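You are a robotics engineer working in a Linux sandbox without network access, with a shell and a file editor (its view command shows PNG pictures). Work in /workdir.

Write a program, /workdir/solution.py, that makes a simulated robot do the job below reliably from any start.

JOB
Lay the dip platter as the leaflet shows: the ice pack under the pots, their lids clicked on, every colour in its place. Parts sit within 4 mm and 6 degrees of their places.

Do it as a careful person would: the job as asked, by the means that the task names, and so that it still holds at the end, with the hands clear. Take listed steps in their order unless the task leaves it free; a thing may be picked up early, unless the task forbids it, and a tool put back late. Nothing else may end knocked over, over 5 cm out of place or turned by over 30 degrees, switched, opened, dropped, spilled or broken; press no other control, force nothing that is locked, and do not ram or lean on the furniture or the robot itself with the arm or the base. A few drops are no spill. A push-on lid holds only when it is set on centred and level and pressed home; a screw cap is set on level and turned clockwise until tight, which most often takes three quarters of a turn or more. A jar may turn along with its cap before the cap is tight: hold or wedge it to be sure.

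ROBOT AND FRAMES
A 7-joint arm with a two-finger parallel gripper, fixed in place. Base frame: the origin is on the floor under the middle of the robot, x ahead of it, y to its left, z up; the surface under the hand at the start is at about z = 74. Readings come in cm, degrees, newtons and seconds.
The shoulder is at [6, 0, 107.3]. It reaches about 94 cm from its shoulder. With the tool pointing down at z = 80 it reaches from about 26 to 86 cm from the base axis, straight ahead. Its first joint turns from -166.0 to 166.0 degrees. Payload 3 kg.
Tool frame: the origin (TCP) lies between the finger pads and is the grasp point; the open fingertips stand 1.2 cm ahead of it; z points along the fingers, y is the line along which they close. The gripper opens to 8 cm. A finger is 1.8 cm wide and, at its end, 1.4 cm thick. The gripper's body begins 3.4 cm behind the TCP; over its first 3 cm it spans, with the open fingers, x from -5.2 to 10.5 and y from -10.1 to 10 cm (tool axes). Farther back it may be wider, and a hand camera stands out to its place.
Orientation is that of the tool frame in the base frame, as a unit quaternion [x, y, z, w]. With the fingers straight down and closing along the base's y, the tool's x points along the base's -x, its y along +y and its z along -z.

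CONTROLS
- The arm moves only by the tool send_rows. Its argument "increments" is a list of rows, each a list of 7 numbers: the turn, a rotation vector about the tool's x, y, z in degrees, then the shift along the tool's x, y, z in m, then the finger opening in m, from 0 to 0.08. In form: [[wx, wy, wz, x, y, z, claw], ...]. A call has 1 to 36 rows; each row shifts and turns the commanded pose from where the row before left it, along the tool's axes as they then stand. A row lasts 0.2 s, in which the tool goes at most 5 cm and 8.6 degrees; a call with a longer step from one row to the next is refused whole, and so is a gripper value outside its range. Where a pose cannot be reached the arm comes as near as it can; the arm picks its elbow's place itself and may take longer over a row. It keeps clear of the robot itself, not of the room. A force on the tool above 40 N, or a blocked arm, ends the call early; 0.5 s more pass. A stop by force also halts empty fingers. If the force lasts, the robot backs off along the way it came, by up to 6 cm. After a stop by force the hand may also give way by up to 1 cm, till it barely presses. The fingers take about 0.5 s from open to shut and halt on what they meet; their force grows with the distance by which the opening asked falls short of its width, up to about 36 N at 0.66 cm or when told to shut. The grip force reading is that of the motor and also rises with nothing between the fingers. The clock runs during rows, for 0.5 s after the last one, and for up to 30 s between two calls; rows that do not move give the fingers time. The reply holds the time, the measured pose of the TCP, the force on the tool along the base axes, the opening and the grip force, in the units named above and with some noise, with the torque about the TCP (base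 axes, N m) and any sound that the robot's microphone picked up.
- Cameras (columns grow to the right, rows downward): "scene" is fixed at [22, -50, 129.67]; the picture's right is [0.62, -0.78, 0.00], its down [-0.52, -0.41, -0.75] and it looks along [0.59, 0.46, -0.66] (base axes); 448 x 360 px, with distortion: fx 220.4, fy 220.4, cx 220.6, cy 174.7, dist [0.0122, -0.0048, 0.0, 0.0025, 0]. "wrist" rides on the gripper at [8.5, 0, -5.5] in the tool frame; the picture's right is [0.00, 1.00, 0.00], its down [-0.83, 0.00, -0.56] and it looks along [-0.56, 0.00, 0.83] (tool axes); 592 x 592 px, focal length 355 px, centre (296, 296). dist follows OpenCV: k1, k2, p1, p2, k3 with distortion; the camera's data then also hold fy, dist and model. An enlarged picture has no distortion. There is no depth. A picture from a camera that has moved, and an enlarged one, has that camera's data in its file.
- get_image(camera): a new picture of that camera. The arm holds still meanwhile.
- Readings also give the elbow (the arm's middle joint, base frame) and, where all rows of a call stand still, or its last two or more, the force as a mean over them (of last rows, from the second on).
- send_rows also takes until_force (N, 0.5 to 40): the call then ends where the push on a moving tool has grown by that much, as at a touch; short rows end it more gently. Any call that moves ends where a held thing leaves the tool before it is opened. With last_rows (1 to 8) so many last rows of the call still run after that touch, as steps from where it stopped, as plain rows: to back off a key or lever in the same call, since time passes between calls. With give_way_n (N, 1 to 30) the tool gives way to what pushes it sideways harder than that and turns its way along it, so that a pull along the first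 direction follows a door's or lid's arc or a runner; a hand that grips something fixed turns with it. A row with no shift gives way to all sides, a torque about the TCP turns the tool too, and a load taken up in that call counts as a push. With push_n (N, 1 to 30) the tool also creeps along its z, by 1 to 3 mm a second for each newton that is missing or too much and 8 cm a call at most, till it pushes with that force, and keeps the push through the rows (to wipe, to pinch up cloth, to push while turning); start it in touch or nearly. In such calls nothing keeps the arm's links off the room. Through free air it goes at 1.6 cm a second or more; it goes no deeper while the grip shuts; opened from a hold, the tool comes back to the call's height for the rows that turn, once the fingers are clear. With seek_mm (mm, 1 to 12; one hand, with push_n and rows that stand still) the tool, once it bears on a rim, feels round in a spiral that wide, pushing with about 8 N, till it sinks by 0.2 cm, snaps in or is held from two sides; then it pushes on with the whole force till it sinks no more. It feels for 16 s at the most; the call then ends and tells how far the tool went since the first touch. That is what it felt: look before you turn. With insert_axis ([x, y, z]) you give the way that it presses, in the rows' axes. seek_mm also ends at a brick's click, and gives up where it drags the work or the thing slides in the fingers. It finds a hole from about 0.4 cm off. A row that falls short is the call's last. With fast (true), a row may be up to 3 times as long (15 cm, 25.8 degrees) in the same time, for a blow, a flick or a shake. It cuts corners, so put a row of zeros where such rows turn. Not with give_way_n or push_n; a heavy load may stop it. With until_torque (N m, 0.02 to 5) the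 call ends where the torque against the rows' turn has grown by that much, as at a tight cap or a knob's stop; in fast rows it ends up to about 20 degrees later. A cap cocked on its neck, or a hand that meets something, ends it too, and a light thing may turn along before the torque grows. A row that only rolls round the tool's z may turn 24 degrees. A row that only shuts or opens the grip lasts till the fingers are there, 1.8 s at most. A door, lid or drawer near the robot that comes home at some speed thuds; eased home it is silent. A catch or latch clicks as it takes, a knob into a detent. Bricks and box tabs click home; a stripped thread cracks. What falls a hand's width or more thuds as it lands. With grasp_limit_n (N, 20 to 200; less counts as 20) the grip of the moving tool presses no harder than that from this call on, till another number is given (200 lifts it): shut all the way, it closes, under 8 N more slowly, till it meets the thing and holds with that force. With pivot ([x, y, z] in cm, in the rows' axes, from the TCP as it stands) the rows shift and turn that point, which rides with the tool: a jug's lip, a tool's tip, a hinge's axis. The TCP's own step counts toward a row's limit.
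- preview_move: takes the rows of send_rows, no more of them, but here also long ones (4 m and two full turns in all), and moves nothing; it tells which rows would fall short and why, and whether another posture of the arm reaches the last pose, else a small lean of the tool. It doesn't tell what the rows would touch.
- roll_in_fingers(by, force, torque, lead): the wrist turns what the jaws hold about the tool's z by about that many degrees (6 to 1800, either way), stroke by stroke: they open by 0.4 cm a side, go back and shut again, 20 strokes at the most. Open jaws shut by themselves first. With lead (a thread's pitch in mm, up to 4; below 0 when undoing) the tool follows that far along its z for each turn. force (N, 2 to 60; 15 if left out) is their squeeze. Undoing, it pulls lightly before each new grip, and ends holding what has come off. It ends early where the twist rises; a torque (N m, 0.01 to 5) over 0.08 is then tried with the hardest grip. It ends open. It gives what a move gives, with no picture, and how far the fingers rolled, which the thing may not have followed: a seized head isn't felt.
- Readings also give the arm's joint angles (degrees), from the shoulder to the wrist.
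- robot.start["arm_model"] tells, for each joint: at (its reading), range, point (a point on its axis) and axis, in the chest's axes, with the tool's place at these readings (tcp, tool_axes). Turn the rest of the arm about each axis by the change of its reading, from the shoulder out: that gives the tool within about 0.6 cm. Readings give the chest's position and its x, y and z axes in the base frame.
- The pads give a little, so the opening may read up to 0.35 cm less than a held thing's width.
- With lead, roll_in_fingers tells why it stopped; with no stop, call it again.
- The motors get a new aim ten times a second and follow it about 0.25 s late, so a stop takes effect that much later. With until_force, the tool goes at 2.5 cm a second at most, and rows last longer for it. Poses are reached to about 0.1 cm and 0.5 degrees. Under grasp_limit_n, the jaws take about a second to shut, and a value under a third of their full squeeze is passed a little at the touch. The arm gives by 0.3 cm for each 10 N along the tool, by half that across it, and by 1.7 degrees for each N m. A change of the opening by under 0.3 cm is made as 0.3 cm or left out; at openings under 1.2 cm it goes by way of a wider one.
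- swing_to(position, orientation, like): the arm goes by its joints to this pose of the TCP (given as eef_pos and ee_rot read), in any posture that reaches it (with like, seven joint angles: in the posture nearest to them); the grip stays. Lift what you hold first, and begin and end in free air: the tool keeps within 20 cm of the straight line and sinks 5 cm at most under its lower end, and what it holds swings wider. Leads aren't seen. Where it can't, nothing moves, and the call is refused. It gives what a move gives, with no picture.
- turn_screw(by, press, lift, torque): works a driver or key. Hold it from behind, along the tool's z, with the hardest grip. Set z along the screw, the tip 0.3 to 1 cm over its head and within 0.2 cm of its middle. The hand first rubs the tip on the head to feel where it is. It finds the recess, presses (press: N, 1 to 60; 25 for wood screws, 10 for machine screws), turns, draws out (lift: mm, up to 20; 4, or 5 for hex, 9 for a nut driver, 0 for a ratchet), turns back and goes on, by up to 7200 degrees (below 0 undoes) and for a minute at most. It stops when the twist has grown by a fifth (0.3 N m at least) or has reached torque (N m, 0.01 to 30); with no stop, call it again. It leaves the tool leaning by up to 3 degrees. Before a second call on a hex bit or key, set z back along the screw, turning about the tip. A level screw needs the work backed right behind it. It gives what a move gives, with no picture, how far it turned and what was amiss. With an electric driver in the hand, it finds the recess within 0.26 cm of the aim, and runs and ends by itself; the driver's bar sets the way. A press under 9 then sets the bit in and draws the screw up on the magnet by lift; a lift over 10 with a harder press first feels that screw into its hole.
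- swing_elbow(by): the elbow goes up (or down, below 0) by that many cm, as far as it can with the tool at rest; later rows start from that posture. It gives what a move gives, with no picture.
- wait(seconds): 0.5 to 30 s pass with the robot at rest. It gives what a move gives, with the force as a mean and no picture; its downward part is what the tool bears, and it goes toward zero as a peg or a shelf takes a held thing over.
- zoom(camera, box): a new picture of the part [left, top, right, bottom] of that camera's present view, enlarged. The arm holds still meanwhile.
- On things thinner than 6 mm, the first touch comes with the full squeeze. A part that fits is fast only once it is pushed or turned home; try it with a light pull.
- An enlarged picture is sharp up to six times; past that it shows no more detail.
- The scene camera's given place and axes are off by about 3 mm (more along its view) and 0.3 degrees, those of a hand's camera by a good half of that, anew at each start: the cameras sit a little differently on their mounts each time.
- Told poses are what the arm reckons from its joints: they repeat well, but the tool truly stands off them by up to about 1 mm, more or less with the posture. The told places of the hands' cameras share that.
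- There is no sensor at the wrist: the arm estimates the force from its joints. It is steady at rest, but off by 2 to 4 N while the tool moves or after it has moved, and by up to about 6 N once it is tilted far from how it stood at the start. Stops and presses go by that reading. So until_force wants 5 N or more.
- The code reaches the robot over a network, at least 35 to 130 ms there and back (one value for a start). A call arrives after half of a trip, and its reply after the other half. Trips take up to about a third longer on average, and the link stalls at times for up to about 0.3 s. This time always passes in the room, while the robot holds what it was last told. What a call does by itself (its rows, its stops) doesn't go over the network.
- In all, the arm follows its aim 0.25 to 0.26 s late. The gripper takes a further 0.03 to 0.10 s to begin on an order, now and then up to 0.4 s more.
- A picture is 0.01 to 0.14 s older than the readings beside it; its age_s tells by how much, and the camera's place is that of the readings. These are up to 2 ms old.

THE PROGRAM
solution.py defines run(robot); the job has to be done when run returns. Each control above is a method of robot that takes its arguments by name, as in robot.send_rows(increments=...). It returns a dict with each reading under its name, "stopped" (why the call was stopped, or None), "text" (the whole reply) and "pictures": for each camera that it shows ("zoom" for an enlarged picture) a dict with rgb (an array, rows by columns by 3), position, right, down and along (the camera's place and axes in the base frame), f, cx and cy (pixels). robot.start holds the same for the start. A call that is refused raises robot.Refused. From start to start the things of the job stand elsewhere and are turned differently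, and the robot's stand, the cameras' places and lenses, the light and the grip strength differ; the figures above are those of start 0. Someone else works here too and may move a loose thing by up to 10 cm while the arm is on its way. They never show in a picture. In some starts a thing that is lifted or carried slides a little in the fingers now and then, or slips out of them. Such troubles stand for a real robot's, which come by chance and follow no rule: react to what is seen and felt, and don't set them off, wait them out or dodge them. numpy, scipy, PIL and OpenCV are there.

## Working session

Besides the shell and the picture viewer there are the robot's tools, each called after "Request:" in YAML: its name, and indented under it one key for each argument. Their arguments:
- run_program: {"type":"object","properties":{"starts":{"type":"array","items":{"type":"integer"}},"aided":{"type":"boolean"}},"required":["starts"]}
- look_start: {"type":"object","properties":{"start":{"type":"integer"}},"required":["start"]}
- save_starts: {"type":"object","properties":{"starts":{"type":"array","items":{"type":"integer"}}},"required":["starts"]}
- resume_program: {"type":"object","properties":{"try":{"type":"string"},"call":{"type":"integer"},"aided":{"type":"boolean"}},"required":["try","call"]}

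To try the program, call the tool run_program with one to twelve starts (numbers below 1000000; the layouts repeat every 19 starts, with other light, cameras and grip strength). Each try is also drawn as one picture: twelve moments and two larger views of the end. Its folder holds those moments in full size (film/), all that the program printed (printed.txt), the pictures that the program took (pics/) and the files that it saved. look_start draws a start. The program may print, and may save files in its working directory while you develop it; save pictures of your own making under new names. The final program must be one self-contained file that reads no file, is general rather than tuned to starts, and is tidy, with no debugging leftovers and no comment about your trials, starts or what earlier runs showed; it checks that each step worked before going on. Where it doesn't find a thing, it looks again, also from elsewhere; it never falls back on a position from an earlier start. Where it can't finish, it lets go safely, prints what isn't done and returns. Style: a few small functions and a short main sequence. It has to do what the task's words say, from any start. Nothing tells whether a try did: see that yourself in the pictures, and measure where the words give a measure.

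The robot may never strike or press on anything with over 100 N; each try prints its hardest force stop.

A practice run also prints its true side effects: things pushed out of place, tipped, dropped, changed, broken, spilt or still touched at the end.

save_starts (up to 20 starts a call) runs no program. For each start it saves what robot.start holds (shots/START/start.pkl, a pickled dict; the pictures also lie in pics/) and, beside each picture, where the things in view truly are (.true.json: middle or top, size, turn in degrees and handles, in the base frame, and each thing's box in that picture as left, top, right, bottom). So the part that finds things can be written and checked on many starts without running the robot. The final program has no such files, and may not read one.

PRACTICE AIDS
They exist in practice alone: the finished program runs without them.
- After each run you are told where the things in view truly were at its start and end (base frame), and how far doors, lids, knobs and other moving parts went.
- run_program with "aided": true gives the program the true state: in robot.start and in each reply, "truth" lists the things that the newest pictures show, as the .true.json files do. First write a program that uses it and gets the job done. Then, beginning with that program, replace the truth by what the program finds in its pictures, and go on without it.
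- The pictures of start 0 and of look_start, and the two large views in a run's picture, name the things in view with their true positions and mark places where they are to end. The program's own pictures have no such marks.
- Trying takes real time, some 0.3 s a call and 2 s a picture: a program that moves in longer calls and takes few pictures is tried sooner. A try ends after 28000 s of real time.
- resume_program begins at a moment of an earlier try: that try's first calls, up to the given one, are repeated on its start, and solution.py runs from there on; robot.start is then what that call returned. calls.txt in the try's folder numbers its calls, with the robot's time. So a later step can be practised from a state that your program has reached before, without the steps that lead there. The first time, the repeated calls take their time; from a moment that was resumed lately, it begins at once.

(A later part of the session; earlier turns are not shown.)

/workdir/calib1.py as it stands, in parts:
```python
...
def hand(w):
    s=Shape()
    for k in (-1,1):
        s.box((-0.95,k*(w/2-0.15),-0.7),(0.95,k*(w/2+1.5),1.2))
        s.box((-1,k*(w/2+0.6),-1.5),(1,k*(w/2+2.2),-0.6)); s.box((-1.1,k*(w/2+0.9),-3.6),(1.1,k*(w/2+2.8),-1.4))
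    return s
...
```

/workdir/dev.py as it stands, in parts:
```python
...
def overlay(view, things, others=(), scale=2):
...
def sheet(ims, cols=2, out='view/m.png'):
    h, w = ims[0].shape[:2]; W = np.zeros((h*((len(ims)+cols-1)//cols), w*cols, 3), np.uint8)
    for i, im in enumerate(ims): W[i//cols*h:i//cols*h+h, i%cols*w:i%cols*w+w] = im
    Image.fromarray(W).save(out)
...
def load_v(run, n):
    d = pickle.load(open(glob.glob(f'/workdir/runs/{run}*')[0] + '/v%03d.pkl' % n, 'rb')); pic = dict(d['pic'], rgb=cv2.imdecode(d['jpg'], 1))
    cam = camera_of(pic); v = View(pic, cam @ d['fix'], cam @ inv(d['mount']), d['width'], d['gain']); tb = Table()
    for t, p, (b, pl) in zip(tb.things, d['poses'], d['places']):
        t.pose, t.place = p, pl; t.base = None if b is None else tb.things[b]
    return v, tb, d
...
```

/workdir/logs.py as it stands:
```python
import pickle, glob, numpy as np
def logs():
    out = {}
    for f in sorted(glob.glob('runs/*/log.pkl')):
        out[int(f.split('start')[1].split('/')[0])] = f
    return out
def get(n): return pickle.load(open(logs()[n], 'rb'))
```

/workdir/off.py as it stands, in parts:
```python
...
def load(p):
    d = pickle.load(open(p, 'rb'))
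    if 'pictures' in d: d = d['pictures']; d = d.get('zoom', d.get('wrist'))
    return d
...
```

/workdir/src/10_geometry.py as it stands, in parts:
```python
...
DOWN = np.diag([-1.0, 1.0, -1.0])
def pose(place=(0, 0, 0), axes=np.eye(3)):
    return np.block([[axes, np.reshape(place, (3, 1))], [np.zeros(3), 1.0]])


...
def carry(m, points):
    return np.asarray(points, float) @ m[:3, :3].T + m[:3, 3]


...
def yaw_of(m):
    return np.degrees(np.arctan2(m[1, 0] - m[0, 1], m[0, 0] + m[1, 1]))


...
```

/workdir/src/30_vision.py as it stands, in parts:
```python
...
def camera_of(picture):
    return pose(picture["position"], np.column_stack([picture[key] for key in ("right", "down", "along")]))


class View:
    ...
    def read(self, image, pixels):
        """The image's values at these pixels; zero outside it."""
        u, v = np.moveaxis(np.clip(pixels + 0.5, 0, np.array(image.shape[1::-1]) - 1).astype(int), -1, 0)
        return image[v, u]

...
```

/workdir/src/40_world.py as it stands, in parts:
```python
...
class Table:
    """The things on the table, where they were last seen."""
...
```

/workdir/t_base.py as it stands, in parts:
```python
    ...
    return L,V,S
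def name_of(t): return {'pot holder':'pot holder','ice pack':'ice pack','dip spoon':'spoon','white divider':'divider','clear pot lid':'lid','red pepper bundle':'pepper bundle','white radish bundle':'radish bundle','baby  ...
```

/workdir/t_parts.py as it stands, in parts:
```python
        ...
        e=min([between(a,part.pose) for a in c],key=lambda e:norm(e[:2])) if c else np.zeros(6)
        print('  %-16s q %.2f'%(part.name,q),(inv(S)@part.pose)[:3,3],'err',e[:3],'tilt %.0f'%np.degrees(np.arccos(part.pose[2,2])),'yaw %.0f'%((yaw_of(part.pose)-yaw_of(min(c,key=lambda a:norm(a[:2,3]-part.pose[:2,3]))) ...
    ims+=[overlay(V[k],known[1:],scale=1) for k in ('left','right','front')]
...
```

```bash
cd /workdir && sed -n '215,234p' runs/021_start39/log.txt | cut -c1-200; echo; sed -n '221,231p' runs/021_start44/log.txt | cut -c1-200; echo;  for r in runs/020_start4[06] runs/021_start4[18]; do echo $r; awk '/plan divider/{f=1} /plan .* bundle/{f=0} f' $r/log.txt | grep -E "inhand|  base|send_rows|FEEL|go_in" | cut -c1-170 | grep -v "vis 0.[0-9]* .*x" | awk '/inhand/{p=1} p{print} /go_in/{p=0}' ; done
```

```text
 67 c421 t674 confirm divider True [0.94, 0.92, 0.94, 0.94, 0.94] [-7.71 23.88  0.8 ] ERR [-0.16  0.03 -0.16] yaw 0.2 tilt 0/0 
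 67 c421 t674 plan divider  pick [90. -0. -0.] put [-0.  0.  0.] open 1.4
 67 c424 t679   exact [-0.1   0.02 -0.01  0.16 -0.49 -0.11]
 67 c425 t681   lower (3.0, 0.4) left 0.04 F [0.3 0.2 0.9]
 69 c433 t691   inhand [0.88, 0.94, 0.74, 0.88, 0.93, 0.75] SLID [ 0.05 -0.   -0.32 -0.03 -1.94  0.12] w 0.32 ERR [-0.27  0.01  0.11] yaw 0.2 tilt 2/0
 69 c433 t691   base True q 0.84 vis 0.38 [-0.31 -0.09 -0.03] ERR [-0.12  0.07 -0.18] yaw -0.1 tilt 0/0
 69 c436 t695   exact [-0.06 -0.06  0.06  0.02  0.    0.23]
 69 c437 t700     send_rows stopped in row 20: the force on the tool changed b None F [-0.5, 0.8, 0.9] w 0.32 [-4.76  7.81  3.44]
 69 c437 t700   lower (np.float32(4.8000646),) left 0.49 F [-0.5  0.8  0.9]
 69 c438 t717   FEEL sank 0.16 clock: 717.1 eef_pos: [63.0, 14.19, 77.12] ee_rot: [0.007, 1.0, -0.006, -0.011] wrist_force: [1.6, -9.4, 5.4] mean force: [-0.01, 0.13, 6.52] moment: [0.27, -0.
 70 c440 t718   inhand [0.91, 0.86, 0.93, 0.86, 0.85, 0.77]  w 0.32 ERR [-0.25  0.08  0.09] yaw 0.2 tilt 1/1
 70 c440 t718   go_in True dz 0.29
 72 c448 t728 confirm divider True [0.78, 0.74, 0.8, 0.79] [-5.12  8.48  0.8 ] ERR [-0.35  0.03 -0.16] yaw 0.1 tilt 0/0 off 0.68 0.8
 72 c448 t728   base True q 0.67 vis 0.29 [-0.32 -0.2  -0.07] ERR [-0.03 -0.64 -0.22] yaw 0.3 tilt 0/0
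 72 c448 t728 CHECK divider off 0.77 0.2
 72 c448 t728 plan divider  pick [-1. -0.  0.] put [-1.  0.  0.] open 1.4
 73 c453 t736 confirm divider True [0.83, 0.81, 0.73, 0.73] [-5.12  8.46  0.8 ] ERR [-0.35  0.02 -0.16] yaw 0.4 tilt 0/0 off 0.75 0.0
 73 c453 t736 plan divider  pick [-1. -0. -0.] put [-1.  0.  0.] open 1.4
 73 c456 t740   exact [ 0.03 -0.08 -0.02  0.12  0.23 -0.28]
 73 c457 t743   lower (3.0, 0.4) left 0.01 F [-0.4  1.7  0.2]

 75 c462 t713   base True q 0.83 vis 0.48 [ 0.   -0.08 -0.05] ERR [ 0.03  0.06 -0.02] yaw 0.1 tilt 0/0
 75 c462 t713 CHECK divider off 0.27 0.3
 75 c462 t713 plan divider  pick [90. -0. -0.] put [0. 0. 0.] open 1.4
 76 c467 t721 confirm divider True [0.9, 0.9, 0.87, 0.84, 0.87] [-7.52 36.84  0.8 ] ERR [ 0.08 -0.02  0.03] yaw 0.0 tilt 0/0 
 76 c467 t721 plan divider  pick [90. -0. -0.] put [0. 0. 0.] open 1.4
 76 c469 t726   lower (3.0, 0.4) left 0.05 F [-0.6 -0.9 -0.3]
 78 c477 t736   inhand [0.8, 0.77, 0.52, 0.7, 0.72, 0.48] SLID [-0.01  0.   -0.54  0.07 -4.08 -0.23] w 0.32 ERR [-0.12  0.07  0.55] yaw 0.6 tilt 4/0
 78 c477 t736   base True q 0.81 vis 0.37 [-0.01 -0.06 -0.07] ERR [ 0.02  0.08 -0.04] yaw 0.1 tilt 0/0
 78 c480 t740   exact [ 0.06  0.   -0.02 -0.41  0.16  0.05]
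 78 c481 t742     send_rows stopped in row 10: the force on the tool changed b None F [0.8, -2.1, -0.8] w 0.32 [-4.47  7.86  5.32]
 78 c481 t742   lower (np.float32(4.8000803),) left 2.70 F [ 0.8 -2.1 -0.8]

runs/020_start40
 52 c338 t541   inhand [0.79, 0.7, 0.78, 0.79, 0.7, 0.7]  w 0.34 ERR [-0.02  0.01 -0.03] yaw -0.1 tilt 0/0
 52 c338 t541   base True q 0.78 vis 0.35 [ 0.06 -0.01 -0.01] ERR [ 0.02  0.04 -0.05] yaw 0.1 tilt 0/0
 52 c342 t548     send_rows stopped in row 10: the force on the tool changed b None F [2.8, -0.5, 1.6] w 0.34 [-4.5  -7.98  3.34]
 52 c342 t548   go_in True dz 0.04
 56 c362 t576   inhand [0.74, 0.72, 0.61, 0.75, 0.72, 0.65]  w 0.34 ERR [-0.08  0.01 -0.04] yaw -0.4 tilt 0/0
 56 c362 t576   base True q 0.77 vis 0.45 [ 0.03 -0.    0.01] ERR [-0.01  0.04 -0.03] yaw 0.1 tilt 0/0
 56 c366 t581     send_rows stopped in row 3: the force on the tool changed by None F [-3.8, -1.2, 5.6] w 0.36 [-4.68 -2.64  5.32]
 56 c367 t597     send_rows stopped in row 2: it sank and bears again, or is h None F [1.4, 2.1, 2.9] w 0.36 [-4.83 -2.34  4.36]
 56 c367 t597   FEEL sank 0.96 clock: 596.9 eef_pos: [63.23, 8.2, 78.32] ee_rot: [-0.036, 0.996, 0.003, -0.077] wrist_force: [1.4, 2.1, 2.9] mean force: [2.28, -0.51, 8.2
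 57 c369 t598   inhand [0.75, 0.51, 0.25, 0.74, 0.52, 0.28] SLID [-0.79  0.02 -0.23 -0.25 -7.64 -0.24] w 0.36 ERR [0.21 0.08 0.21] yaw 0.3 tilt 1/13
 57 c369 t598   go_in False dz 1.02
 58 c374 t603   inhand [0.63, 0.59, 0.61, 0.63, 0.59, 0.51]  w 0.36 ERR [0.17 0.03 0.12] yaw -0.0 tilt 0/14
 58 c374 t603   base True q 0.77 vis 0.46 [ 0.04 -0.   -0.02] ERR [-0.    0.05 -0.07] yaw 0.1 tilt 0/0
 58 c378 t608     send_rows stopped in row 7: the force on the tool changed by None F [1.9, -0.4, 0.8] w 0.36 [-4.91 -2.65  4.39]
 58 c379 t617     send_rows stopped in row 2: it sank and bears again, or is h None F [1.3, 1.1, 1.5] w 0.34 [-4.49 -2.63  3.37]
 58 c379 t617   FEEL sank 1.02 clock: 617.1 eef_pos: [63.57, 7.91, 77.33] ee_rot: [-0.001, 0.991, -0.004, -0.135] wrist_force: [1.3, 1.1, 1.5] mean force: [2.71, -0.13, 8
 59 c381 t618   inhand [0.63, 0.55, 0.54, 0.62, 0.56, 0.53]  w 0.34 ERR [0.32 0.05 0.09] yaw 0.4 tilt 8/1
 59 c381 t618   go_in False dz 0.22
 60 c387 t624   inhand [0.63, 0.7, 0.43, 0.63, 0.7, 0.43] SLID [ 0.13  0.    0.43 -0.19 -3.46  0.21] w 0.34 ERR [ 0.04 -0.   -0.3 ] yaw -0.2 tilt 3/8
 60 c387 t624   base True q 0.77 vis 0.46 [ 0.05 -0.01 -0.02] ERR [ 0.01  0.04 -0.06] yaw 0.0 tilt 0/0
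 60 c391 t630     send_rows stopped in row 10: the force on the tool changed b None F [1.0, 0.0, 3.8] w 0.34 [-4.6  -2.61  3.71]
 60 c391 t630   go_in True dz 0.13
 64 c411 t660   inhand [0.76, 0.73, 0.7, 0.77, 0.72, 0.73]  w 0.34 ERR [ 0.08  0.01 -0.06] yaw -0.1 tilt 0/0
 64 c411 t660   base True q 0.78 vis 0.43 [ 0.06  0.01 -0.02] ERR [ 0.02  0.05 -0.06] yaw 0.1 tilt 0/0
 64 c415 t666     send_rows stopped in row 10: the force on the tool changed b None F [0.3, 0.5, 1.4] w 0.34 [-4.58  2.64  3.36]
 64 c415 t666   go_in True dz 0.03
 68 c435 t695   inhand [0.72, 0.75, 0.59, 0.73, 0.75, 0.58]  w 0.34 ERR [-0.04  0.04 -0.07] yaw 0.3 tilt 0/0
 68 c435 t695   base True q 0.74 vis 0.32 [ 0.06  0.03 -0.02] ERR [ 0.02  0.08 -0.06] yaw 0.0 tilt 0/0
 68 c439 t701     send_rows stopped in row 10: the force on the tool changed b None F [2.2, 0.2, 2.3] w 0.34 [-4.43  7.94  3.34]
 68 c439 t701   go_in True dz -0.02
runs/020_start46
 57 c371 t582   inhand [0.61, 0.68, 0.54, 0.62, 0.69, 0.59]  w 0.33 ERR [ 0.18  0.03 -0.04] yaw 0.3 tilt 0/0
 57 c371 t582   base True q 0.73 vis 0.35 [ 0.   -0.01 -0.03] ERR [-0.03  0.01 -0.07] yaw 0.2 tilt 0/0
 57 c375 t588   go_in True dz -0.00
 61 c395 t616   inhand [0.59, 0.72, 0.36, 0.59, 0.71, 0.37] SLID [ 0.27 -0.01  0.07  0.34 -0.43 -0.15] w 0.3 ERR [-0.18 -0.    0.22] yaw 0.5 tilt 1/0
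 61 c395 t616   base True q 0.73 vis 0.45 [ 0.03 -0.02 -0.03] ERR [-0.01 -0.01 -0.07] yaw 0.1 tilt 0/0
 61 c399 t623     send_rows stopped in row 10: the force on the tool changed b None F [-1.5, -2.1, 1.0] w 0.3 [-4.39 -2.64  3.71]
 61 c399 t623   go_in True dz 0.26
 65 c419 t651   inhand [0.66, 0.73, 0.6, 0.66, 0.72, 0.6]  w 0.33 ERR [ 0.19 -0.02 -0.1 ] yaw 0.5 tilt 0/0
 65 c419 t651   base True q 0.73 vis 0.44 [ 0.06  0.01 -0.04] ERR [ 0.02  0.02 -0.08] yaw 0.1 tilt 0/0
 65 c423 t657   go_in True dz -0.00
 69 c443 t687   inhand [0.66, 0.68, 0.63, 0.65, 0.69, 0.6]  w 0.33 ERR [0.07 0.02 0.01] yaw 0.2 tilt 1/0
 69 c443 t687   base True q 0.74 vis 0.32 [ 0.06  0.01 -0.03] ERR [ 0.03  0.02 -0.07] yaw 0.2 tilt 0/0
 69 c447 t693   go_in True dz 0.05
runs/021_start41
 51 c339 t538   inhand [0.86, 0.9, 0.65, 0.85, 0.9, 0.74] SLID [ 0.09 -0.01 -0.34  0.06 -1.82 -0.11] w 0.34 ERR [-0.14  0.02  0.38] yaw 0.5 tilt 2/0
 51 c339 t538   base True q 0.83 vis 0.43 [-0.09 -0.05 -0.02] ERR [-0.02  0.02 -0.02] yaw 0.3 tilt 0/0
 51 c343 t547     send_rows stopped in row 19: the force on the tool changed b None F [-0.2, -0.4, 2.0] w 0.34 [-4.44 -7.93  3.44]
 51 c344 t564   FEEL sank 0.15 clock: 564.1 eef_pos: [63.36, 7.63, 77.29] ee_rot: [-0.001, 1.0, -0.003, -0.008] wrist_force: [-0.8, -2.5, 5.3] mean force: [0.94, -0.01, 7
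 52 c346 t565   inhand [0.89, 0.88, 0.67, 0.86, 0.87, 0.55] SLID [0.04 0.   0.1  0.02 0.89 0.16] w 0.34 ERR [-0.07 -0.03  0.19] yaw -0.1 tilt 1/0
 52 c346 t565   go_in True dz 0.20
 57 c371 t603   inhand [0.83, 0.9, 0.71, 0.83, 0.9, 0.75]  w 0.31 ERR [0.   0.02 0.02] yaw 0.1 tilt 1/0
 57 c371 t603   base True q 0.84 vis 0.55 [-0.15 -0.03 -0.01] ERR [ 0.01  0.04 -0.01] yaw 0.1 tilt 0/0
 57 c373 t609   go_in True dz 0.00
 62 c397 t644   inhand [0.84, 0.9, 0.84, 0.84, 0.9, 0.72]  w 0.31 ERR [0.05 0.04 0.05] yaw 0.3 tilt 0/0
 62 c397 t644   base True q 0.82 vis 0.51 [-0.13 -0.02 -0.02] ERR [ 0.03  0.04 -0.02] yaw 0.1 tilt 0/0
 62 c401 t653     send_rows stopped in row 20: the force on the tool changed b None F [0.2, -0.1, 1.1] w 0.31 [-4.67  2.59  3.36]
 62 c401 t653   go_in True dz 0.02
 67 c424 t686   inhand [0.83, 0.91, 0.66, 0.83, 0.91, 0.9]  w 0.31 ERR [-0.02 -0.01 -0.03] yaw -0.1 tilt 1/1
 67 c424 t686   base True q 0.82 vis 0.38 [-0.07 -0.05 -0.04] ERR [ 0.09  0.02 -0.04] yaw 0.1 tilt 0/0
 67 c428 t695   go_in True dz -0.01
runs/021_start48
106 c614 t1124   inhand [0.88, 0.83, 0.76, 0.78, 0.83, 0.84]  w 0.34 ERR [-0.2  -0.16 -0.09] yaw -0.0 tilt 0/1
106 c614 t1124   base True q 0.84 vis 0.41 [ 0.05  0.02 -0.03] ERR [-0.04 -0.18 -0.12] yaw 0.0 tilt 0/0
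106 c618 t1133     send_rows stopped in row 20: the force on the tool changed b None F [-0.9, -0.5, 0.1] w 0.34 [-4.51 -7.92  3.25]
106 c618 t1133   go_in True dz 0.03
111 c641 t1167   inhand [0.86, 0.89, 0.83, 0.76, 0.89, 0.65]  w 0.34 ERR [-0.22 -0.13 -0.08] yaw -0.5 tilt 0/1
111 c641 t1167   base True q 0.81 vis 0.53 [ 0.05  0.02 -0.04] ERR [-0.04 -0.19 -0.12] yaw 0.0 tilt 0/0
111 c644 t1175     send_rows stopped in row 20: the force on the tool changed b None F [-1.7, -1.1, 1.8] w 0.34 [-4.48 -2.61  3.36]
111 c644 t1175   go_in True dz 0.08
116 c669 t1211   inhand [0.79, 0.92, 0.82, 0.78, 0.92, 0.59]  w 0.34 ERR [-0.18 -0.12 -0.11] yaw 0.4 tilt 0/0
116 c669 t1211   base True q 0.83 vis 0.52 [ 0.06  0.03 -0.03] ERR [-0.03 -0.17 -0.12] yaw -0.0 tilt 0/0
116 c673 t1219     send_rows stopped in row 20: the force on the tool changed b None F [-2.2, -0.1, -0.4] w 0.34 [-4.63  2.67  3.39]
116 c673 t1219   go_in True dz 0.06
121 c698 t1254   inhand [0.79, 0.95, 0.69, 0.79, 0.94, 0.65]  w 0.34 ERR [-0.12 -0.13 -0.12] yaw 0.1 tilt 1/0
121 c698 t1254   base True q 0.83 vis 0.38 [ 0.09  0.04 -0.03] ERR [-0.   -0.17 -0.11] yaw 0.1 tilt 0/0
121 c702 t1263   go_in True dz 0.02
```

```bash
cd /workdir && export OMP_NUM_THREADS=1 && cat > t_h.py <<'E'
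exec(open('dev.py').read())
ims=[]
for run,n in (('021_start39',69),('021_start44',78),('021_start41',51),('020_start46',61)):
    v1,tb,d=load_v(run,n); v0,_,_=load_v(run,n-1)
    k,at,_=d['load']; part=tb.things[k]
    for v in v0,v1:
        part.pose=v.hand.pose@at
        im=overlay(v,[part],scale=2); ims.append(im[300:1100,592-150:592+150])
sheet(ims,4)
E
python3 t_h.py
```

```text
(no output)
```

View /workdir/view/m.png

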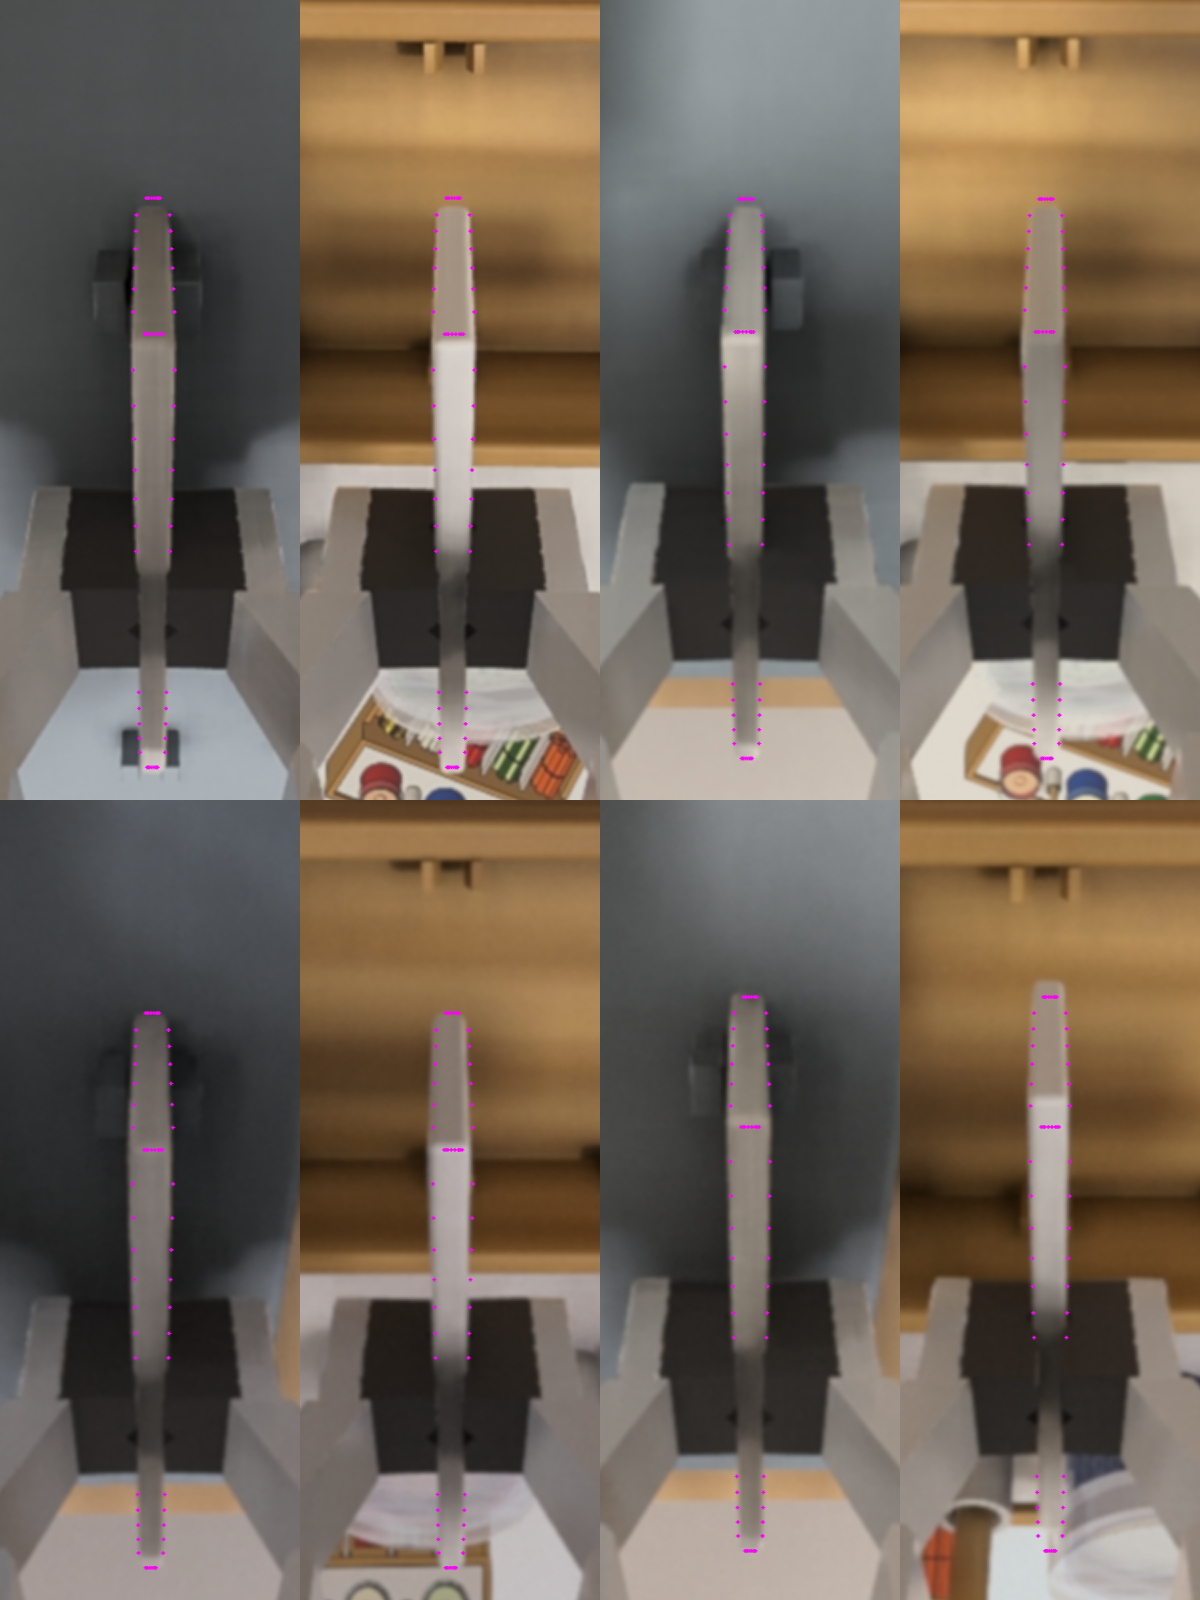

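```bash
cd /workdir && export OMP_NUM_THREADS=1 && cat > t_sl.py <<'E'
exec(open('dev.py').read())
def name_of(t): return {'pot holder':'pot holder','ice pack':'ice pack','dip spoon':'spoon','white divider':'divider','clear pot lid':'lid','red pepper bundle':'pepper bundle','white radish bundle':'radish bundle','baby corn bundle':'corn bundle','bamboo platter':'platter'}.get(t['name'],t['name'].replace(' dip',''))
tb=Table()
for run in sorted(glob.glob('runs/0*')):
    fs=sorted(glob.glob(run+'/v*.pkl')); prev=None; cnt=0
    for f in fs:
        d=pickle.load(open(f,'rb'))
        if 'load' not in d: break
        tool=camera_of(d['pic'])@inv(d['mount'])
        if d['load'] and prev and not prev[0]['load'] and d['truth']:
            k=d['load'][0]; nm=tb.things[k].name; res=[]
            for dd,tt in prev,(d,tool):
                c=[t for t in dd['truth'] if name_of(t)==nm]
                if c:
                    t=min(c,key=lambda t:norm(t['centre']-tt[:3,3])); res.append((carry(inv(tt),t['centre']),t['tilt'],t['yaw']-yaw_of(tt@inv(pose(axes=DOWN)))))
            if len(res)==2 and norm(res[0][0])<7:
                cnt+=1; s=res[1][0]-res[0][0]
                if norm(s)>0.17 or abs(res[1][1]-res[0][1])>1.5: print(run[5:],f[-7:-4],nm,'at',res[0][0],'shift',s,'down',-tool[2,:3],'tilt',res[0][1],res[1][1],'yaw %.0f'%((res[1][2]-res[0][2]+180)%360-180))
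        prev=(d,tool)
    if cnt: print('   ',run,cnt)
E
python3 t_sl.py
```

```text
    runs/016_start0 13
017_start39 055 divider at [ 0.09 -0.14  0.86] shift [-0.18  0.06 -0.05] down [-0.  0.  1.] tilt 0 0 yaw -0
    runs/017_start39 12
    runs/017_start40 17
017_start46 027 green pot at [ 0.14 -0.05  1.77] shift [-0.03 -0.    0.05] down [-0.  0.  1.] tilt 9 1 yaw 1
017_start46 031 green pot at [ 0.19 -0.01  1.87] shift [-0.03 -0.08 -0.07] down [-0.    0.01  1.  ] tilt 9 1 yaw 1
017_start46 035 green pot at [ 0.15 -0.06  1.69] shift [0.06 0.01 0.08] down [0. 0. 1.] tilt 9 1 yaw 1
017_start46 039 green pot at [ 0.09 -0.06  1.82] shift [ 0.03 -0.03  0.06] down [-0.    0.01  1.  ] tilt 9 2 yaw 0
017_start46 043 green pot at [ 0.17 -0.07  1.75] shift [-0.01  0.   -0.02] down [-0.  0.  1.] tilt 9 1 yaw 1
017_start46 055 green pot at [ 0.37 -0.21  1.78] shift [ 0.02  0.02 -0.08] down [-0.01  0.    1.  ] tilt 9 5 yaw 1
017_start46 067 green pot at [ 0.16 -0.04  1.89] shift [ 0.02  0.02 -0.09] down [-0.  0.  1.] tilt 9 0 yaw -0
    runs/017_start46 15
017_start48 023 blue pot at [-0.22  0.09  1.67] shift [ 0.35 -0.04 -0.04] down [ 0.13 -0.    0.99] tilt 0 0 yaw 0
017_start48 027 green pot at [0.04 0.14 1.66] shift [-0.14 -0.1   0.01] down [ 0.13 -0.    0.99] tilt 0 0 yaw -0
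017_start48 031 spoon at [1.64 0.18 3.93] shift [ 0.13 -0.    0.05] down [-0.72  0.    0.69] tilt 0 76 yaw -1
017_start48 035 red pot at [-1.09 -0.23  1.24] shift [-0.01  0.33 -0.01] down [-0.7  -0.    0.71] tilt 21 16 yaw 6
017_start48 042 red pot at [-0.18  0.08  1.64] shift [ 0.28  0.05 -0.06] down [-0. -0.  1.] tilt 0 0 yaw 1
017_start48 071 spoon at [2.57 0.13 3.35] shift [-0.06  0.02 -0.09] down [ 0.79 -0.01  0.61] tilt 90 1 yaw -1
    runs/017_start48 10
020_start39 067 divider at [ 0.07 -0.22  0.99] shift [-0.08  0.19 -0.  ] down [0. 0. 1.] tilt 0 1 yaw -0
020_start39 072 divider at [ 0.02 -0.16  0.97] shift [-0.13  0.11  0.02] down [-0.  0.  1.] tilt 0 0 yaw -0
020_start39 112 pepper bundle at [0.32 0.03 0.56] shift [-0.28 -0.09 -0.11] down [-0.01  0.    1.  ] tilt 0 0 yaw -1
020_start39 136 cucumber bundle at [0.23 0.07 0.89] shift [-0.18 -0.04 -0.12] down [-0. -0.  1.] tilt 0 0 yaw 0
020_start39 160 cucumber bundle at [0.35 0.03 0.65] shift [-0.16 -0.05 -0.04] down [-0. -0.  1.] tilt 0 0 yaw -0
020_start39 188 cucumber bundle at [0.26 0.02 0.88] shift [-0.19 -0.02 -0.1 ] down [-0.    0.01  1.  ] tilt 0 0 yaw 0
020_start39 200 pepper bundle at [ 0.32 -0.05  0.88] shift [-0.23  0.03 -0.03] down [-0.01  0.    1.  ] tilt 0 0 yaw 0
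020_start39 236 pepper bundle at [ 0.14 -0.03  0.83] shift [-0.22  0.04 -0.07] down [ 0. -0.  1.] tilt 0 0 yaw -0
020_start39 260 cucumber bundle at [ 0.21 -0.    0.53] shift [-0.23 -0.01 -0.03] down [0. 0. 1.] tilt 0 0 yaw 1
020_start39 272 pepper bundle at [ 0.39 -0.02  0.62] shift [-0.21  0.03 -0.09] down [-0.  0.  1.] tilt 0 0 yaw -1
020_start39 296 pepper bundle at [ 0.3  -0.09  0.6 ] shift [-0.15  0.08 -0.1 ] down [-0.  0.  1.] tilt 0 0 yaw -1
    runs/020_start39 35
020_start40 044 spoon at [-0.08 -0.07  3.89] shift [-0.05  0.14  1.09] down [0. 0. 1.] tilt 0 1 yaw -0
    runs/020_start40 20
020_start46 028 red pot at [-0.77  0.03  1.5 ] shift [-0.12 -0.02 -0.2 ] down [-0.71 -0.    0.71] tilt 17 15 yaw 7
020_start46 061 divider at [ 0.11 -0.02  1.15] shift [-0.09  0.02  0.35] down [-0.  0.  1.] tilt 0 0 yaw -0
020_start46 069 divider at [0.2  0.04 1.08] shift [-0.17 -0.05  0.05] down [0. 0. 1.] tilt 0 0 yaw 0
020_start46 077 radish bundle at [ 0.15 -0.02  0.68] shift [-0.03 -0.01  0.21] down [-0. -0.  1.] tilt 0 1 yaw 0
    runs/020_start46 16
021_start39 059 divider at [-0.01 -0.15  0.94] shift [-0.14  0.1   0.01] down [-0.  0.  1.] tilt 1 0 yaw 0
021_start39 064 divider at [ 0.1  -0.23  0.95] shift [-0.12  0.15  0.04] down [-0. -0.  1.] tilt 0 1 yaw 0
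021_start39 069 divider at [-0.02 -0.14  0.97] shift [-0.14  0.13 -0.04] down [-0.01  0.01  1.  ] tilt 1 0 yaw -0
021_start39 093 pepper bundle at [0.15 0.06 0.9 ] shift [-0.1  -0.16 -0.03] down [-0.  0.  1.] tilt 0 0 yaw -0
021_start39 097 cucumber bundle at [0.21 0.06 0.58] shift [-0.1  -0.15 -0.1 ] down [-0.  0.  1.] tilt 0 1 yaw -1
    runs/021_start39 16
021_start41 019 red pot at [0.27 0.02 1.83] shift [-0.02 -0.1   0.02] down [ 0.26 -0.01  0.97] tilt 12 1 yaw 0
    runs/021_start41 15
021_start44 031 blue pot at [-0.14 -0.09  1.91] shift [0.09 0.16 0.07] down [-0.01 -0.    1.  ] tilt 0 1 yaw 0
021_start44 039 red pot at [ 0.84 -0.04  1.37] shift [-0.09  0.15 -0.02] down [ 0.6 -0.   0.8] tilt 17 1 yaw -0
021_start44 063 divider at [-0.09  0.03  1.19] shift [ 0.   -0.07  0.21] down [-0.01 -0.    1.  ] tilt 0 0 yaw 0
021_start44 091 divider at [-0.12  0.11  1.1 ] shift [ 0.03 -0.11 -0.01] down [ 0. -0.  1.] tilt 8 1 yaw 0
021_start44 116 pepper bundle at [-0.1   0.11  0.81] shift [ 0.13 -0.12 -0.06] down [-0. -0.  1.] tilt 0 0 yaw -0
    runs/021_start44 17
021_start48 020 blue pot at [-0.29  0.06  1.7 ] shift [0.33 0.04 0.05] down [0.13 0.   0.99] tilt 0 1 yaw -0
021_start48 032 spoon at [1.58 0.19 3.89] shift [ 0.15 -0.    0.02] down [-0.72 -0.    0.7 ] tilt 1 75 yaw -1
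021_start48 064 red pot at [-1.65 -0.13  1.45] shift [0.06 0.31 0.12] down [-0.7  -0.01  0.71] tilt 21 15 yaw 5
021_start48 093 spoon at [2.59 0.18 3.36] shift [-0.05 -0.04 -0.03] down [0.79 0.   0.61] tilt 90 0 yaw 6
021_start48 106 divider at [-0.36  0.01  0.97] shift [ 0.17  0.15 -0.01] down [ 0. -0.  1.] tilt 0 1 yaw 0
021_start48 111 divider at [-0.37  0.05  1.  ] shift [0.18 0.08 0.02] down [-0.  0.  1.] tilt 1 1 yaw 1
021_start48 116 divider at [-0.41  0.02  1.07] shift [ 0.21  0.1  -0.02] down [-0. -0.  1.] tilt 1 0 yaw -0
021_start48 121 divider at [-0.37 -0.02  0.99] shift [0.19 0.15 0.01] down [-0. -0.  1.] tilt 0 0 yaw -0
021_start48 134 cucumber bundle at [ 0.04 -0.    0.93] shift [-0.12  0.24  0.32] down [0. 0. 1.] tilt 0 0 yaw -0
021_start48 138 carrot bundle at [-0.    0.04  0.97] shift [-0.13  0.14 -0.09] down [ 0.   -0.01  1.  ] tilt 0 0 yaw 1
    runs/021_start48 17
```

```bash
cd /workdir && grep -E "red pot|!!|send_rows|recover" runs/021_start48/log.txt | awk '$1>=30 && $1<=75' | cut -c1-200 | head -70
```

```text
 33 c182 t324 plan red pot PARK pick [210.  12. -37.] put [-0.  0. 45.] open 5.8
 34 c187 t337 confirm red pot True [0.87, 0.87] [ 12.13 -36.26   0.86] ERR [-0.   -0.19 -0.01] yaw 87.7 tilt 22/21 
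 34 c187 t337 plan red pot PARK pick [ 30.  13. -38.] put [ -0.  -0. -45.] open 5.8
 35 c193 t349 confirm red pot True [0.67, 0.69] [ 12.12 -36.25   0.8 ] ERR [ 0.04 -0.18 -0.09] yaw 87.7 tilt 23/21 
 35 c193 t349 plan red pot PARK pick [210.  12. -37.] put [-0.  0. 45.] open 5.8
 36 c199 t362 confirm red pot True [0.86, 0.86] [ 12.14 -36.22   0.85] ERR [ 0.01 -0.17 -0.02] yaw 87.6 tilt 22/21 
 36 c199 t362 plan red pot PARK pick [ 29.  13. -38.] put [ -0.  -0. -45.] open 5.8
 37 c205 t375 confirm red pot True [0.66, 0.68] [ 12.1  -36.22   0.81] ERR [ 0.02 -0.16 -0.08] yaw 87.7 tilt 23/21 
 37 c205 t375 plan red pot PARK pick [210.  12. -37.] put [-0.  0. 45.] open 5.8
 37 c205 t375   !! hover_over it does not keep still
 37 c205 t375 recover
 39 c215 t391 search red pot True [0.0, 0.65, 0.67, 0.66, 0.66, 0.65, 0.65] [ 12.04 -36.29   0.68] ERR [-0.05 -0.2  -0.21] yaw -85.6 tilt 23/21
 39 c215 t391 confirm red pot True [0.63, 0.63] [ 12.   -36.28   0.7 ] ERR [-0.07 -0.2  -0.19] yaw -85.6 tilt 23/21 
 40 c219 t400 plan red pot PARK pick [ 23.   5. -41.] put [ -0.  -0. -45.] open 5.8
 41 c223 t408 confirm red pot True [0.59, 0.6] [ 12.03 -36.21   0.9 ] ERR [ 0.   -0.16 -0.01] yaw -85.7 tilt 24/21 
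 41 c223 t408 plan red pot PARK pick [204.   7. -46.] put [-0.  0. 52.] open 5.8
 42 c229 t421 confirm red pot True [0.87, 0.87] [ 12.12 -36.24   0.87] ERR [-0.01 -0.18  0.  ] yaw -85.7 tilt 22/21 
 42 c229 t421 plan red pot PARK pick [ 35.  18. -35.] put [ -0.  -0. -45.] open 5.8
 43 c234 t432 confirm red pot True [0.65, 0.67] [ 12.09 -36.22   0.78] ERR [ 0.01 -0.16 -0.1 ] yaw -85.6 tilt 23/21 
 43 c234 t432 plan red pot PARK pick [204.   8. -48.] put [-0.  0. 52.] open 5.8
 44 c239 t444 confirm red pot True [0.85, 0.85] [ 12.13 -36.25   0.87] ERR [ 0.   -0.2   0.01] yaw -85.6 tilt 22/21 
 44 c239 t444 plan red pot PARK pick [ 35.  18. -35.] put [ -0.  -0. -45.] open 5.8
 44 c239 t444   !! hover_over it does not keep still
 44 c239 t444 recover
 46 c250 t466 search red pot True [0.0, 0.65, 0.65, 0.65, 0.66, 0.65, 0.65] [ 12.08 -36.31   0.64] ERR [-0.   -0.23 -0.25] yaw -84.9 tilt 23/21
 46 c250 t466 confirm red pot True [0.64, 0.64] [ 12.04 -36.32   0.67] ERR [-0.04 -0.23 -0.22] yaw -84.9 tilt 23/21 
 47 c254 t476 plan red pot PARK pick [205.   9. -47.] put [-0.  0. 52.] open 5.8
 48 c258 t488 confirm red pot True [0.87, 0.87] [ 12.1  -36.23   0.9 ] ERR [-0.03 -0.18  0.04] yaw -84.9 tilt 22/21 
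 48 c258 t488 plan red pot PARK pick [ 35.  19. -34.] put [ -0.  -0. -45.] open 5.8
 49 c263 t499 confirm red pot True [0.64, 0.66] [ 12.08 -36.22   0.8 ] ERR [ 0.   -0.16 -0.08] yaw -85.0 tilt 23/21 
 49 c263 t499 plan red pot PARK pick [204.   9. -47.] put [-0.  0. 52.] open 5.8
 50 c268 t511 confirm red pot True [0.85, 0.85] [ 12.11 -36.24   0.88] ERR [-0.02 -0.18  0.01] yaw -85.0 tilt 22/21 
 50 c268 t511 plan red pot PARK pick [ 36.  18. -34.] put [ -0.  -0. -45.] open 5.8
 51 c273 t522 confirm red pot True [0.64, 0.67] [ 12.09 -36.19   0.79] ERR [ 0.01 -0.15 -0.09] yaw -85.0 tilt 23/21 
 51 c273 t522 plan red pot PARK pick [204.   9. -47.] put [-0.  0. 52.] open 5.8
 51 c273 t522   !! hover_over it does not keep still
 51 c273 t522 recover
 53 c283 t538 search red pot True [0.0, 0.66, 0.66, 0.66, 0.65] [ 12.07 -36.29   0.67] ERR [-0.02 -0.21 -0.21] yaw -84.2 tilt 22/21
 53 c283 t538 confirm red pot True [0.65, 0.65] [ 12.05 -36.3    0.68] ERR [-0.03 -0.22 -0.2 ] yaw -84.2 tilt 23/21 
 54 c287 t548 plan red pot PARK pick [ 24.   6. -40.] put [ -0.  -0. -45.] open 5.8
 55 c291 t556 confirm red pot True [0.61, 0.62] [ 12.04 -36.21   0.88] ERR [ 0.01 -0.15 -0.03] yaw -84.2 tilt 24/21 
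 55 c291 t556 plan red pot PARK pick [205.   9. -46.] put [-0.  0. 52.] open 5.8
 56 c297 t569 confirm red pot True [0.79, 0.85] [ 12.12 -36.23   0.88] ERR [-0.01 -0.17  0.01] yaw -84.2 tilt 22/21 
 56 c297 t569 plan red pot PARK pick [ 24.   7. -41.] put [ -0.  -0. -45.] open 5.8
 57 c302 t580 confirm red pot True [0.61, 0.63] [ 12.08 -36.26   0.8 ] ERR [ 0.01 -0.19 -0.09] yaw -84.1 tilt 23/21 
 57 c302 t580 plan red pot PARK pick [205.   9. -47.] put [-0.  0. 52.] open 5.8
 58 c307 t592 confirm red pot True [0.85, 0.86] [ 12.12 -36.26   0.87] ERR [-0.01 -0.2   0.  ] yaw -84.2 tilt 22/21 
 58 c307 t592 plan red pot PARK pick [ 24.   7. -41.] put [ -0.  -0. -45.] open 5.8
 58 c307 t592   !! hover_over it does not keep still
 58 c307 t592 recover
 60 c318 t614 search red pot True [0.0, 0.66, 0.66, 0.65, 0.65, 0.65, 0.65] [ 12.05 -36.33   0.65] ERR [-0.03 -0.23 -0.24] yaw -81.6 tilt 23/21
 60 c318 t614 confirm red pot True [0.66, 0.64] [ 12.06 -36.31   0.64] ERR [-0.02 -0.23 -0.24] yaw -81.5 tilt 23/21 
 61 c322 t624 plan red pot PARK pick [207.   8. -39.] put [-0.  0. 45.] open 5.8
 62 c326 t636 confirm red pot True [0.85, 0.85] [ 12.16 -36.18   0.84] ERR [ 0.02 -0.15 -0.02] yaw -81.6 tilt 21/21 
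 62 c326 t636 plan red pot PARK pick [206.  10. -40.] put [-0.  0. 45.] open 5.8
 65 c346 t670 confirm red pot False [0.31] [-31.46 -35.54  -0.  ] ERR [-1.35  1.07 -0.09] yaw 84.9 tilt 0/0 
 65 c346 t670 confirm red pot True [0.4, 0.71, 0.47] [-30.46 -36.21   0.24] ERR [-0.23  0.17  0.14] yaw -79.9 tilt 5/0 
 65 c346 t670 CHECK red pot off 44.96 5.5
 65 c346 t670 plan red pot  pick [0. 2. 5.] put [-15.   0.   0.] open 5.8
 66 c350 t677 confirm red pot True [0.8, 0.8, 0.79] [-30.24 -36.63  -0.  ] ERR [-0.12 -0.03 -0.09] yaw -79.9 tilt 0/0 
 66 c350 t677 plan red pot  pick [ 0. -0. -0.] put [-15.   0.   0.] open 5.8
 69 c368 t706 confirm red pot True [0.85, 0.84, 0.85] [ 5.04 -8.76  2.64] ERR [-0.01 -0.07 -0.05] yaw -64.9 tilt 0/0 off 0.06 0.0
 69 c368 t706 CHECK red pot off 0.04 0.0
 73 c402 t757     send_rows stopped in row 8: the force on the tool changed by None F [-1.8, 0.5, 1.0] w 1.06 [ 5.04 -8.83  9.71]
 73 c406 t760     send_rows None snap F [-5.3, -1.8, 16.0] w 1.06 [ 5.08 -8.82  9.57]
```

```bash
cd /workdir && grep -E "spoon|!!|send_rows|recover|survey" runs/021_start48/log.txt | awk '$1>=88 && $1<=175' | grep -v "confirm spoon True.* off 0" | cut -c1-200 | head -70
```

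```text
 89 c529 t960 search spoon True [0.0, 0.5, 0.47, 0.29, 0.24, 0.05, 0.41, 0.48] [  1.06 -16.58   0.45] (true far [68.5 45.4 75.2])
 90 c533 t971 confirm spoon False [0.14] [  1.06 -16.58   0.45] (true far [68.5 45.4 75.2]) 
 90 c533 t971 search spoon True [0.57, 0.0, 0.29, 0.47, 0.27, 0.47, 0.51, 0.35] [ 14.04 -10.05   0.43] (true far [68.5 45.4 75.2])
 90 c533 t971 plan spoon NONE
 90 c533 t971 plan spoon  pick [ 28. -18.  33.] put [ 45.  37. -37.] open 3.4
 91 c537 t981 confirm spoon True [0.81, 0.82, 0.77] [-28.2   -7.54   0.45] ERR [-0.09 -0.14 -0.14] yaw -0.1 tilt 90/90 
 91 c537 t981 plan spoon  pick [ 29. -18.  33.] put [ 45.  37. -37.] open 3.4
 93 c552 t1007     send_rows stopped in row 21: the force on the tool changed b None F [0.9, -1.7, 1.0] w 2.24 [ 4.21 -4.49 12.42]
 94 c556 t1011 CHECK spoon off 0.10 0.0
 94 c556 t1011 plan spoon NONE
 94 c556 t1011 recover
 96 c566 t1028 search spoon True [0.44, 0.5, 0.64, 0.44, 0.05, 0.15, 0.46, 0.62] [  2.65 -19.11   1.24] ERR [ 0.15 -0.2  -0.22] yaw -22.2 tilt 92/90
 96 c566 t1028 confirm spoon True [0.6, 0.58] [  2.59 -19.06   1.46] ERR [ 0.1  -0.22 -0.24] yaw -21.9 tilt 94/90 
 97 c570 t1039 confirm spoon False [0.36] [  2.59 -19.06   1.46] ERR [ 0.1  -0.22 -0.24] yaw -21.9 tilt 94/90 
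 97 c570 t1039 search spoon True [0.25, 0.0, 0.46, 0.22, 0.48, 0.0, 0.51, 0.47] [14.34  0.78  0.42] (true far [58.2 52.4 82.2])
 97 c570 t1039 plan spoon NONE
 97 c570 t1039 recover
 99 c580 t1057 search spoon True [0.41, 0.25, 0.21, 0.0, 0.0, 0.42, 0.0, 0.53] [0.66 4.99 4.89] (true far [58.2 52.4 82.2])
 99 c580 t1057 confirm spoon True [0.51, 0.49] [0.65 4.89 4.9 ] (true far [58.2 52.4 82.2]) 
100 c584 t1067 confirm spoon False [0.19] [0.65 4.89 4.9 ] (true far [58.2 52.4 82.2]) 
100 c584 t1067 search spoon True [0.47, 0.47, 0.47, 0.0, 0.49, 0.0, 0.55, 0.31] [14.4   9.91  0.43] (true far [58.2 52.4 82.2])
100 c584 t1067 plan spoon NONE
100 c584 t1067 recover
102 c594 t1085 search spoon True [0.41, 0.47, 0.0, 0.37, 0.36, 0.08, 0.0, 0.56] [0.74 2.9  5.12] (true far [58.2 52.4 82.2])
102 c594 t1085 confirm spoon True [0.57, 0.56] [0.73 2.85 5.46] (true far [58.2 52.4 82.2]) 
103 c598 t1095 confirm spoon False [0.17] [0.73 2.85 5.46] (true far [58.2 52.4 82.2]) 
103 c598 t1095 search spoon True [0.0, 0.36, 0.0, 0.0, 0.0, 0.48, 0.3, 0.28] [4.89 4.66 2.6 ] (true far [58.2 52.4 82.2])
106 c618 t1133     send_rows stopped in row 20: the force on the tool changed b None F [-0.9, -0.5, 0.1] w 0.34 [-4.51 -7.92  3.25]
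111 c644 t1175     send_rows stopped in row 20: the force on the tool changed b None F [-1.7, -1.1, 1.8] w 0.34 [-4.48 -2.61  3.36]
116 c673 t1219     send_rows stopped in row 20: the force on the tool changed b None F [-2.2, -0.1, -0.4] w 0.34 [-4.63  2.67  3.39]
128 c743 t1322     send_rows stopped in row 5: the force on the tool changed by None F [-0.6, -0.9, 1.0] w 0.94 [ -3.74 -10.45   5.52]
130 c756 t1338     send_rows stopped in row 6: the force on the tool changed by None F [-1.6, -1.3, 0.4] w 0.94 [ -4.04 -10.45   5.52]
142 c826 t1450     send_rows stopped in row 7: the force on the tool changed by None F [-1.2, -1.1, 0.2] w 6.91 [-25.58 -23.97   2.44]
153 c885 t1528 confirm spoon False [0.28] [4.93 4.64 2.6 ] (true far [58.2 52.4 82.2]) off 0.46 0.0
153 c885 t1528 search spoon True [0.41, 0.49, 0.0, 0.5, 0.55, 0.3, 0.36, 0.58] [ 0.31 -5.35  5.7 ] (true far [58.2 52.4 82.2])
153 c885 t1528 plan spoon PARK pick [-43.  10.   1.] put [45. -0. -0.] open 3.4
154 c889 t1545 confirm spoon True [0.53, 0.51] [ 0.56 -5.75  5.99] (true far [58.2 52.4 82.2]) 
154 c889 t1545 plan spoon PARK pick [-44.  14.   5.] put [45. -0. -0.] open 3.4
154 c895 t1554   !! pick_up the fingers did not close on it
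154 c895 t1554 recover
156 c905 t1569 search spoon True [0.55, 0.47, 0.5, 0.0, 0.36, 0.69, 0.64, 0.58] [  2.47 -19.23   1.25] ERR [-0.06 -0.27 -0.04] yaw -0.4 tilt 90/90
156 c905 t1569 confirm spoon True [0.67, 0.63, 0.59] [  2.48 -19.22   1.25] ERR [-0.04 -0.27 -0.04] yaw -0.4 tilt 90/90 
157 c909 t1580 confirm spoon False [0.33] [  2.47 -19.23   1.26] ERR [-0.05 -0.28 -0.03] yaw -0.4 tilt 90/90 
157 c909 t1580 search spoon True [0.54, 0.59, 0.0, 0.25, 0.21, 0.3, 0.47, 0.54] [ 12.62 -14.82   1.14] ERR [-0.23 -0.18  0.03] yaw -34.1 tilt 88/90
157 c909 t1580 plan spoon NONE
157 c909 t1580 recover
159 c919 t1600 search spoon True [0.51, 0.52, 0.0, 0.53, 0.4, 0.51, 0.43, 0.56] [ 0.4  -5.19  5.57] (true far [58.2 52.4 82.2])
160 c923 t1611 plan spoon NONE
160 c923 t1611 recover
162 c933 t1628 search spoon True [0.54, 0.6, 0.16, 0.41, 0.0, 0.21, 0.65, 0.58] [  2.43 -19.29   1.25] ERR [-0.11 -0.3  -0.04] yaw -0.0 tilt 90/90
162 c933 t1628 confirm spoon True [0.63, 0.63, 0.6] [  2.51 -19.2    1.25] ERR [-0.   -0.28 -0.04] yaw -0.6 tilt 90/90 
163 c937 t1642 confirm spoon False [0.33] [  2.47 -19.21   1.25] ERR [-0.04 -0.29 -0.03] yaw -0.7 tilt 90/90 
163 c937 t1642 search spoon True [0.0, 0.25, 0.0, 0.27, 0.38, 0.25, 0.28, 0.27] [4.94 4.66 2.6 ] (true far [58.2 52.4 82.2])
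165 c946 t1655 confirm spoon False [0.25] [4.97 4.68 2.59] (true far [58.2 52.4 82.2]) off 0.48 0.0
165 c946 t1655 search spoon True [0.42, 0.31, 0.52, 0.0, 0.56, 0.0, 0.0, 0.56] [0.28 2.61 5.63] (true far [58.2 52.4 82.2])
165 c946 t1655 plan spoon  pick [142. -31. -28.] put [ 45.  26. -27.] open 3.4
166 c951 t1673 confirm spoon True [0.52, 0.51] [0.73 2.24 5.94] (true far [58.2 52.4 82.2]) 
166 c951 t1673 plan spoon NONE
166 c951 t1673   !! hover_over no grasp is free
166 c951 t1673 recover
168 c961 t1692 search spoon True [0.52, 0.43, 0.27, 0.29, 0.28, 0.29, 0.28, 0.53] [10.13  0.21  5.14] (true far [58.2 52.4 82.2])
168 c961 t1692 confirm spoon True [0.51, 0.5] [10.12  0.19  5.07] (true far [58.2 52.4 82.2]) 
169 c965 t1705 confirm spoon True [0.45, 0.47] [10.06  0.21  5.05] (true far [58.2 52.4 82.2]) 
169 c965 t1705 plan spoon NONE
169 c965 t1705 recover
171 c975 t1722 search spoon True [0.53, 0.5, 0.56, 0.49, 0.0, 0.32, 0.0, 0.56] [0.45 6.63 4.74] (true far [58.2 52.4 82.2])
171 c975 t1722 confirm spoon True [0.42, 0.44] [0.5  6.14 4.87] (true far [58.2 52.4 82.2]) 
172 c979 t1734 confirm spoon False [0.34] [0.43 6.15 4.88] (true far [58.2 52.4 82.2]) 
172 c979 t1734 search spoon True [0.0, 0.37, 0.45, 0.46, 0.41, 0.0, 0.0, 0.47] [14.31  8.97  0.58] (true far [58.2 52.4 82.2])
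172 c979 t1734 plan spoon NONE
```

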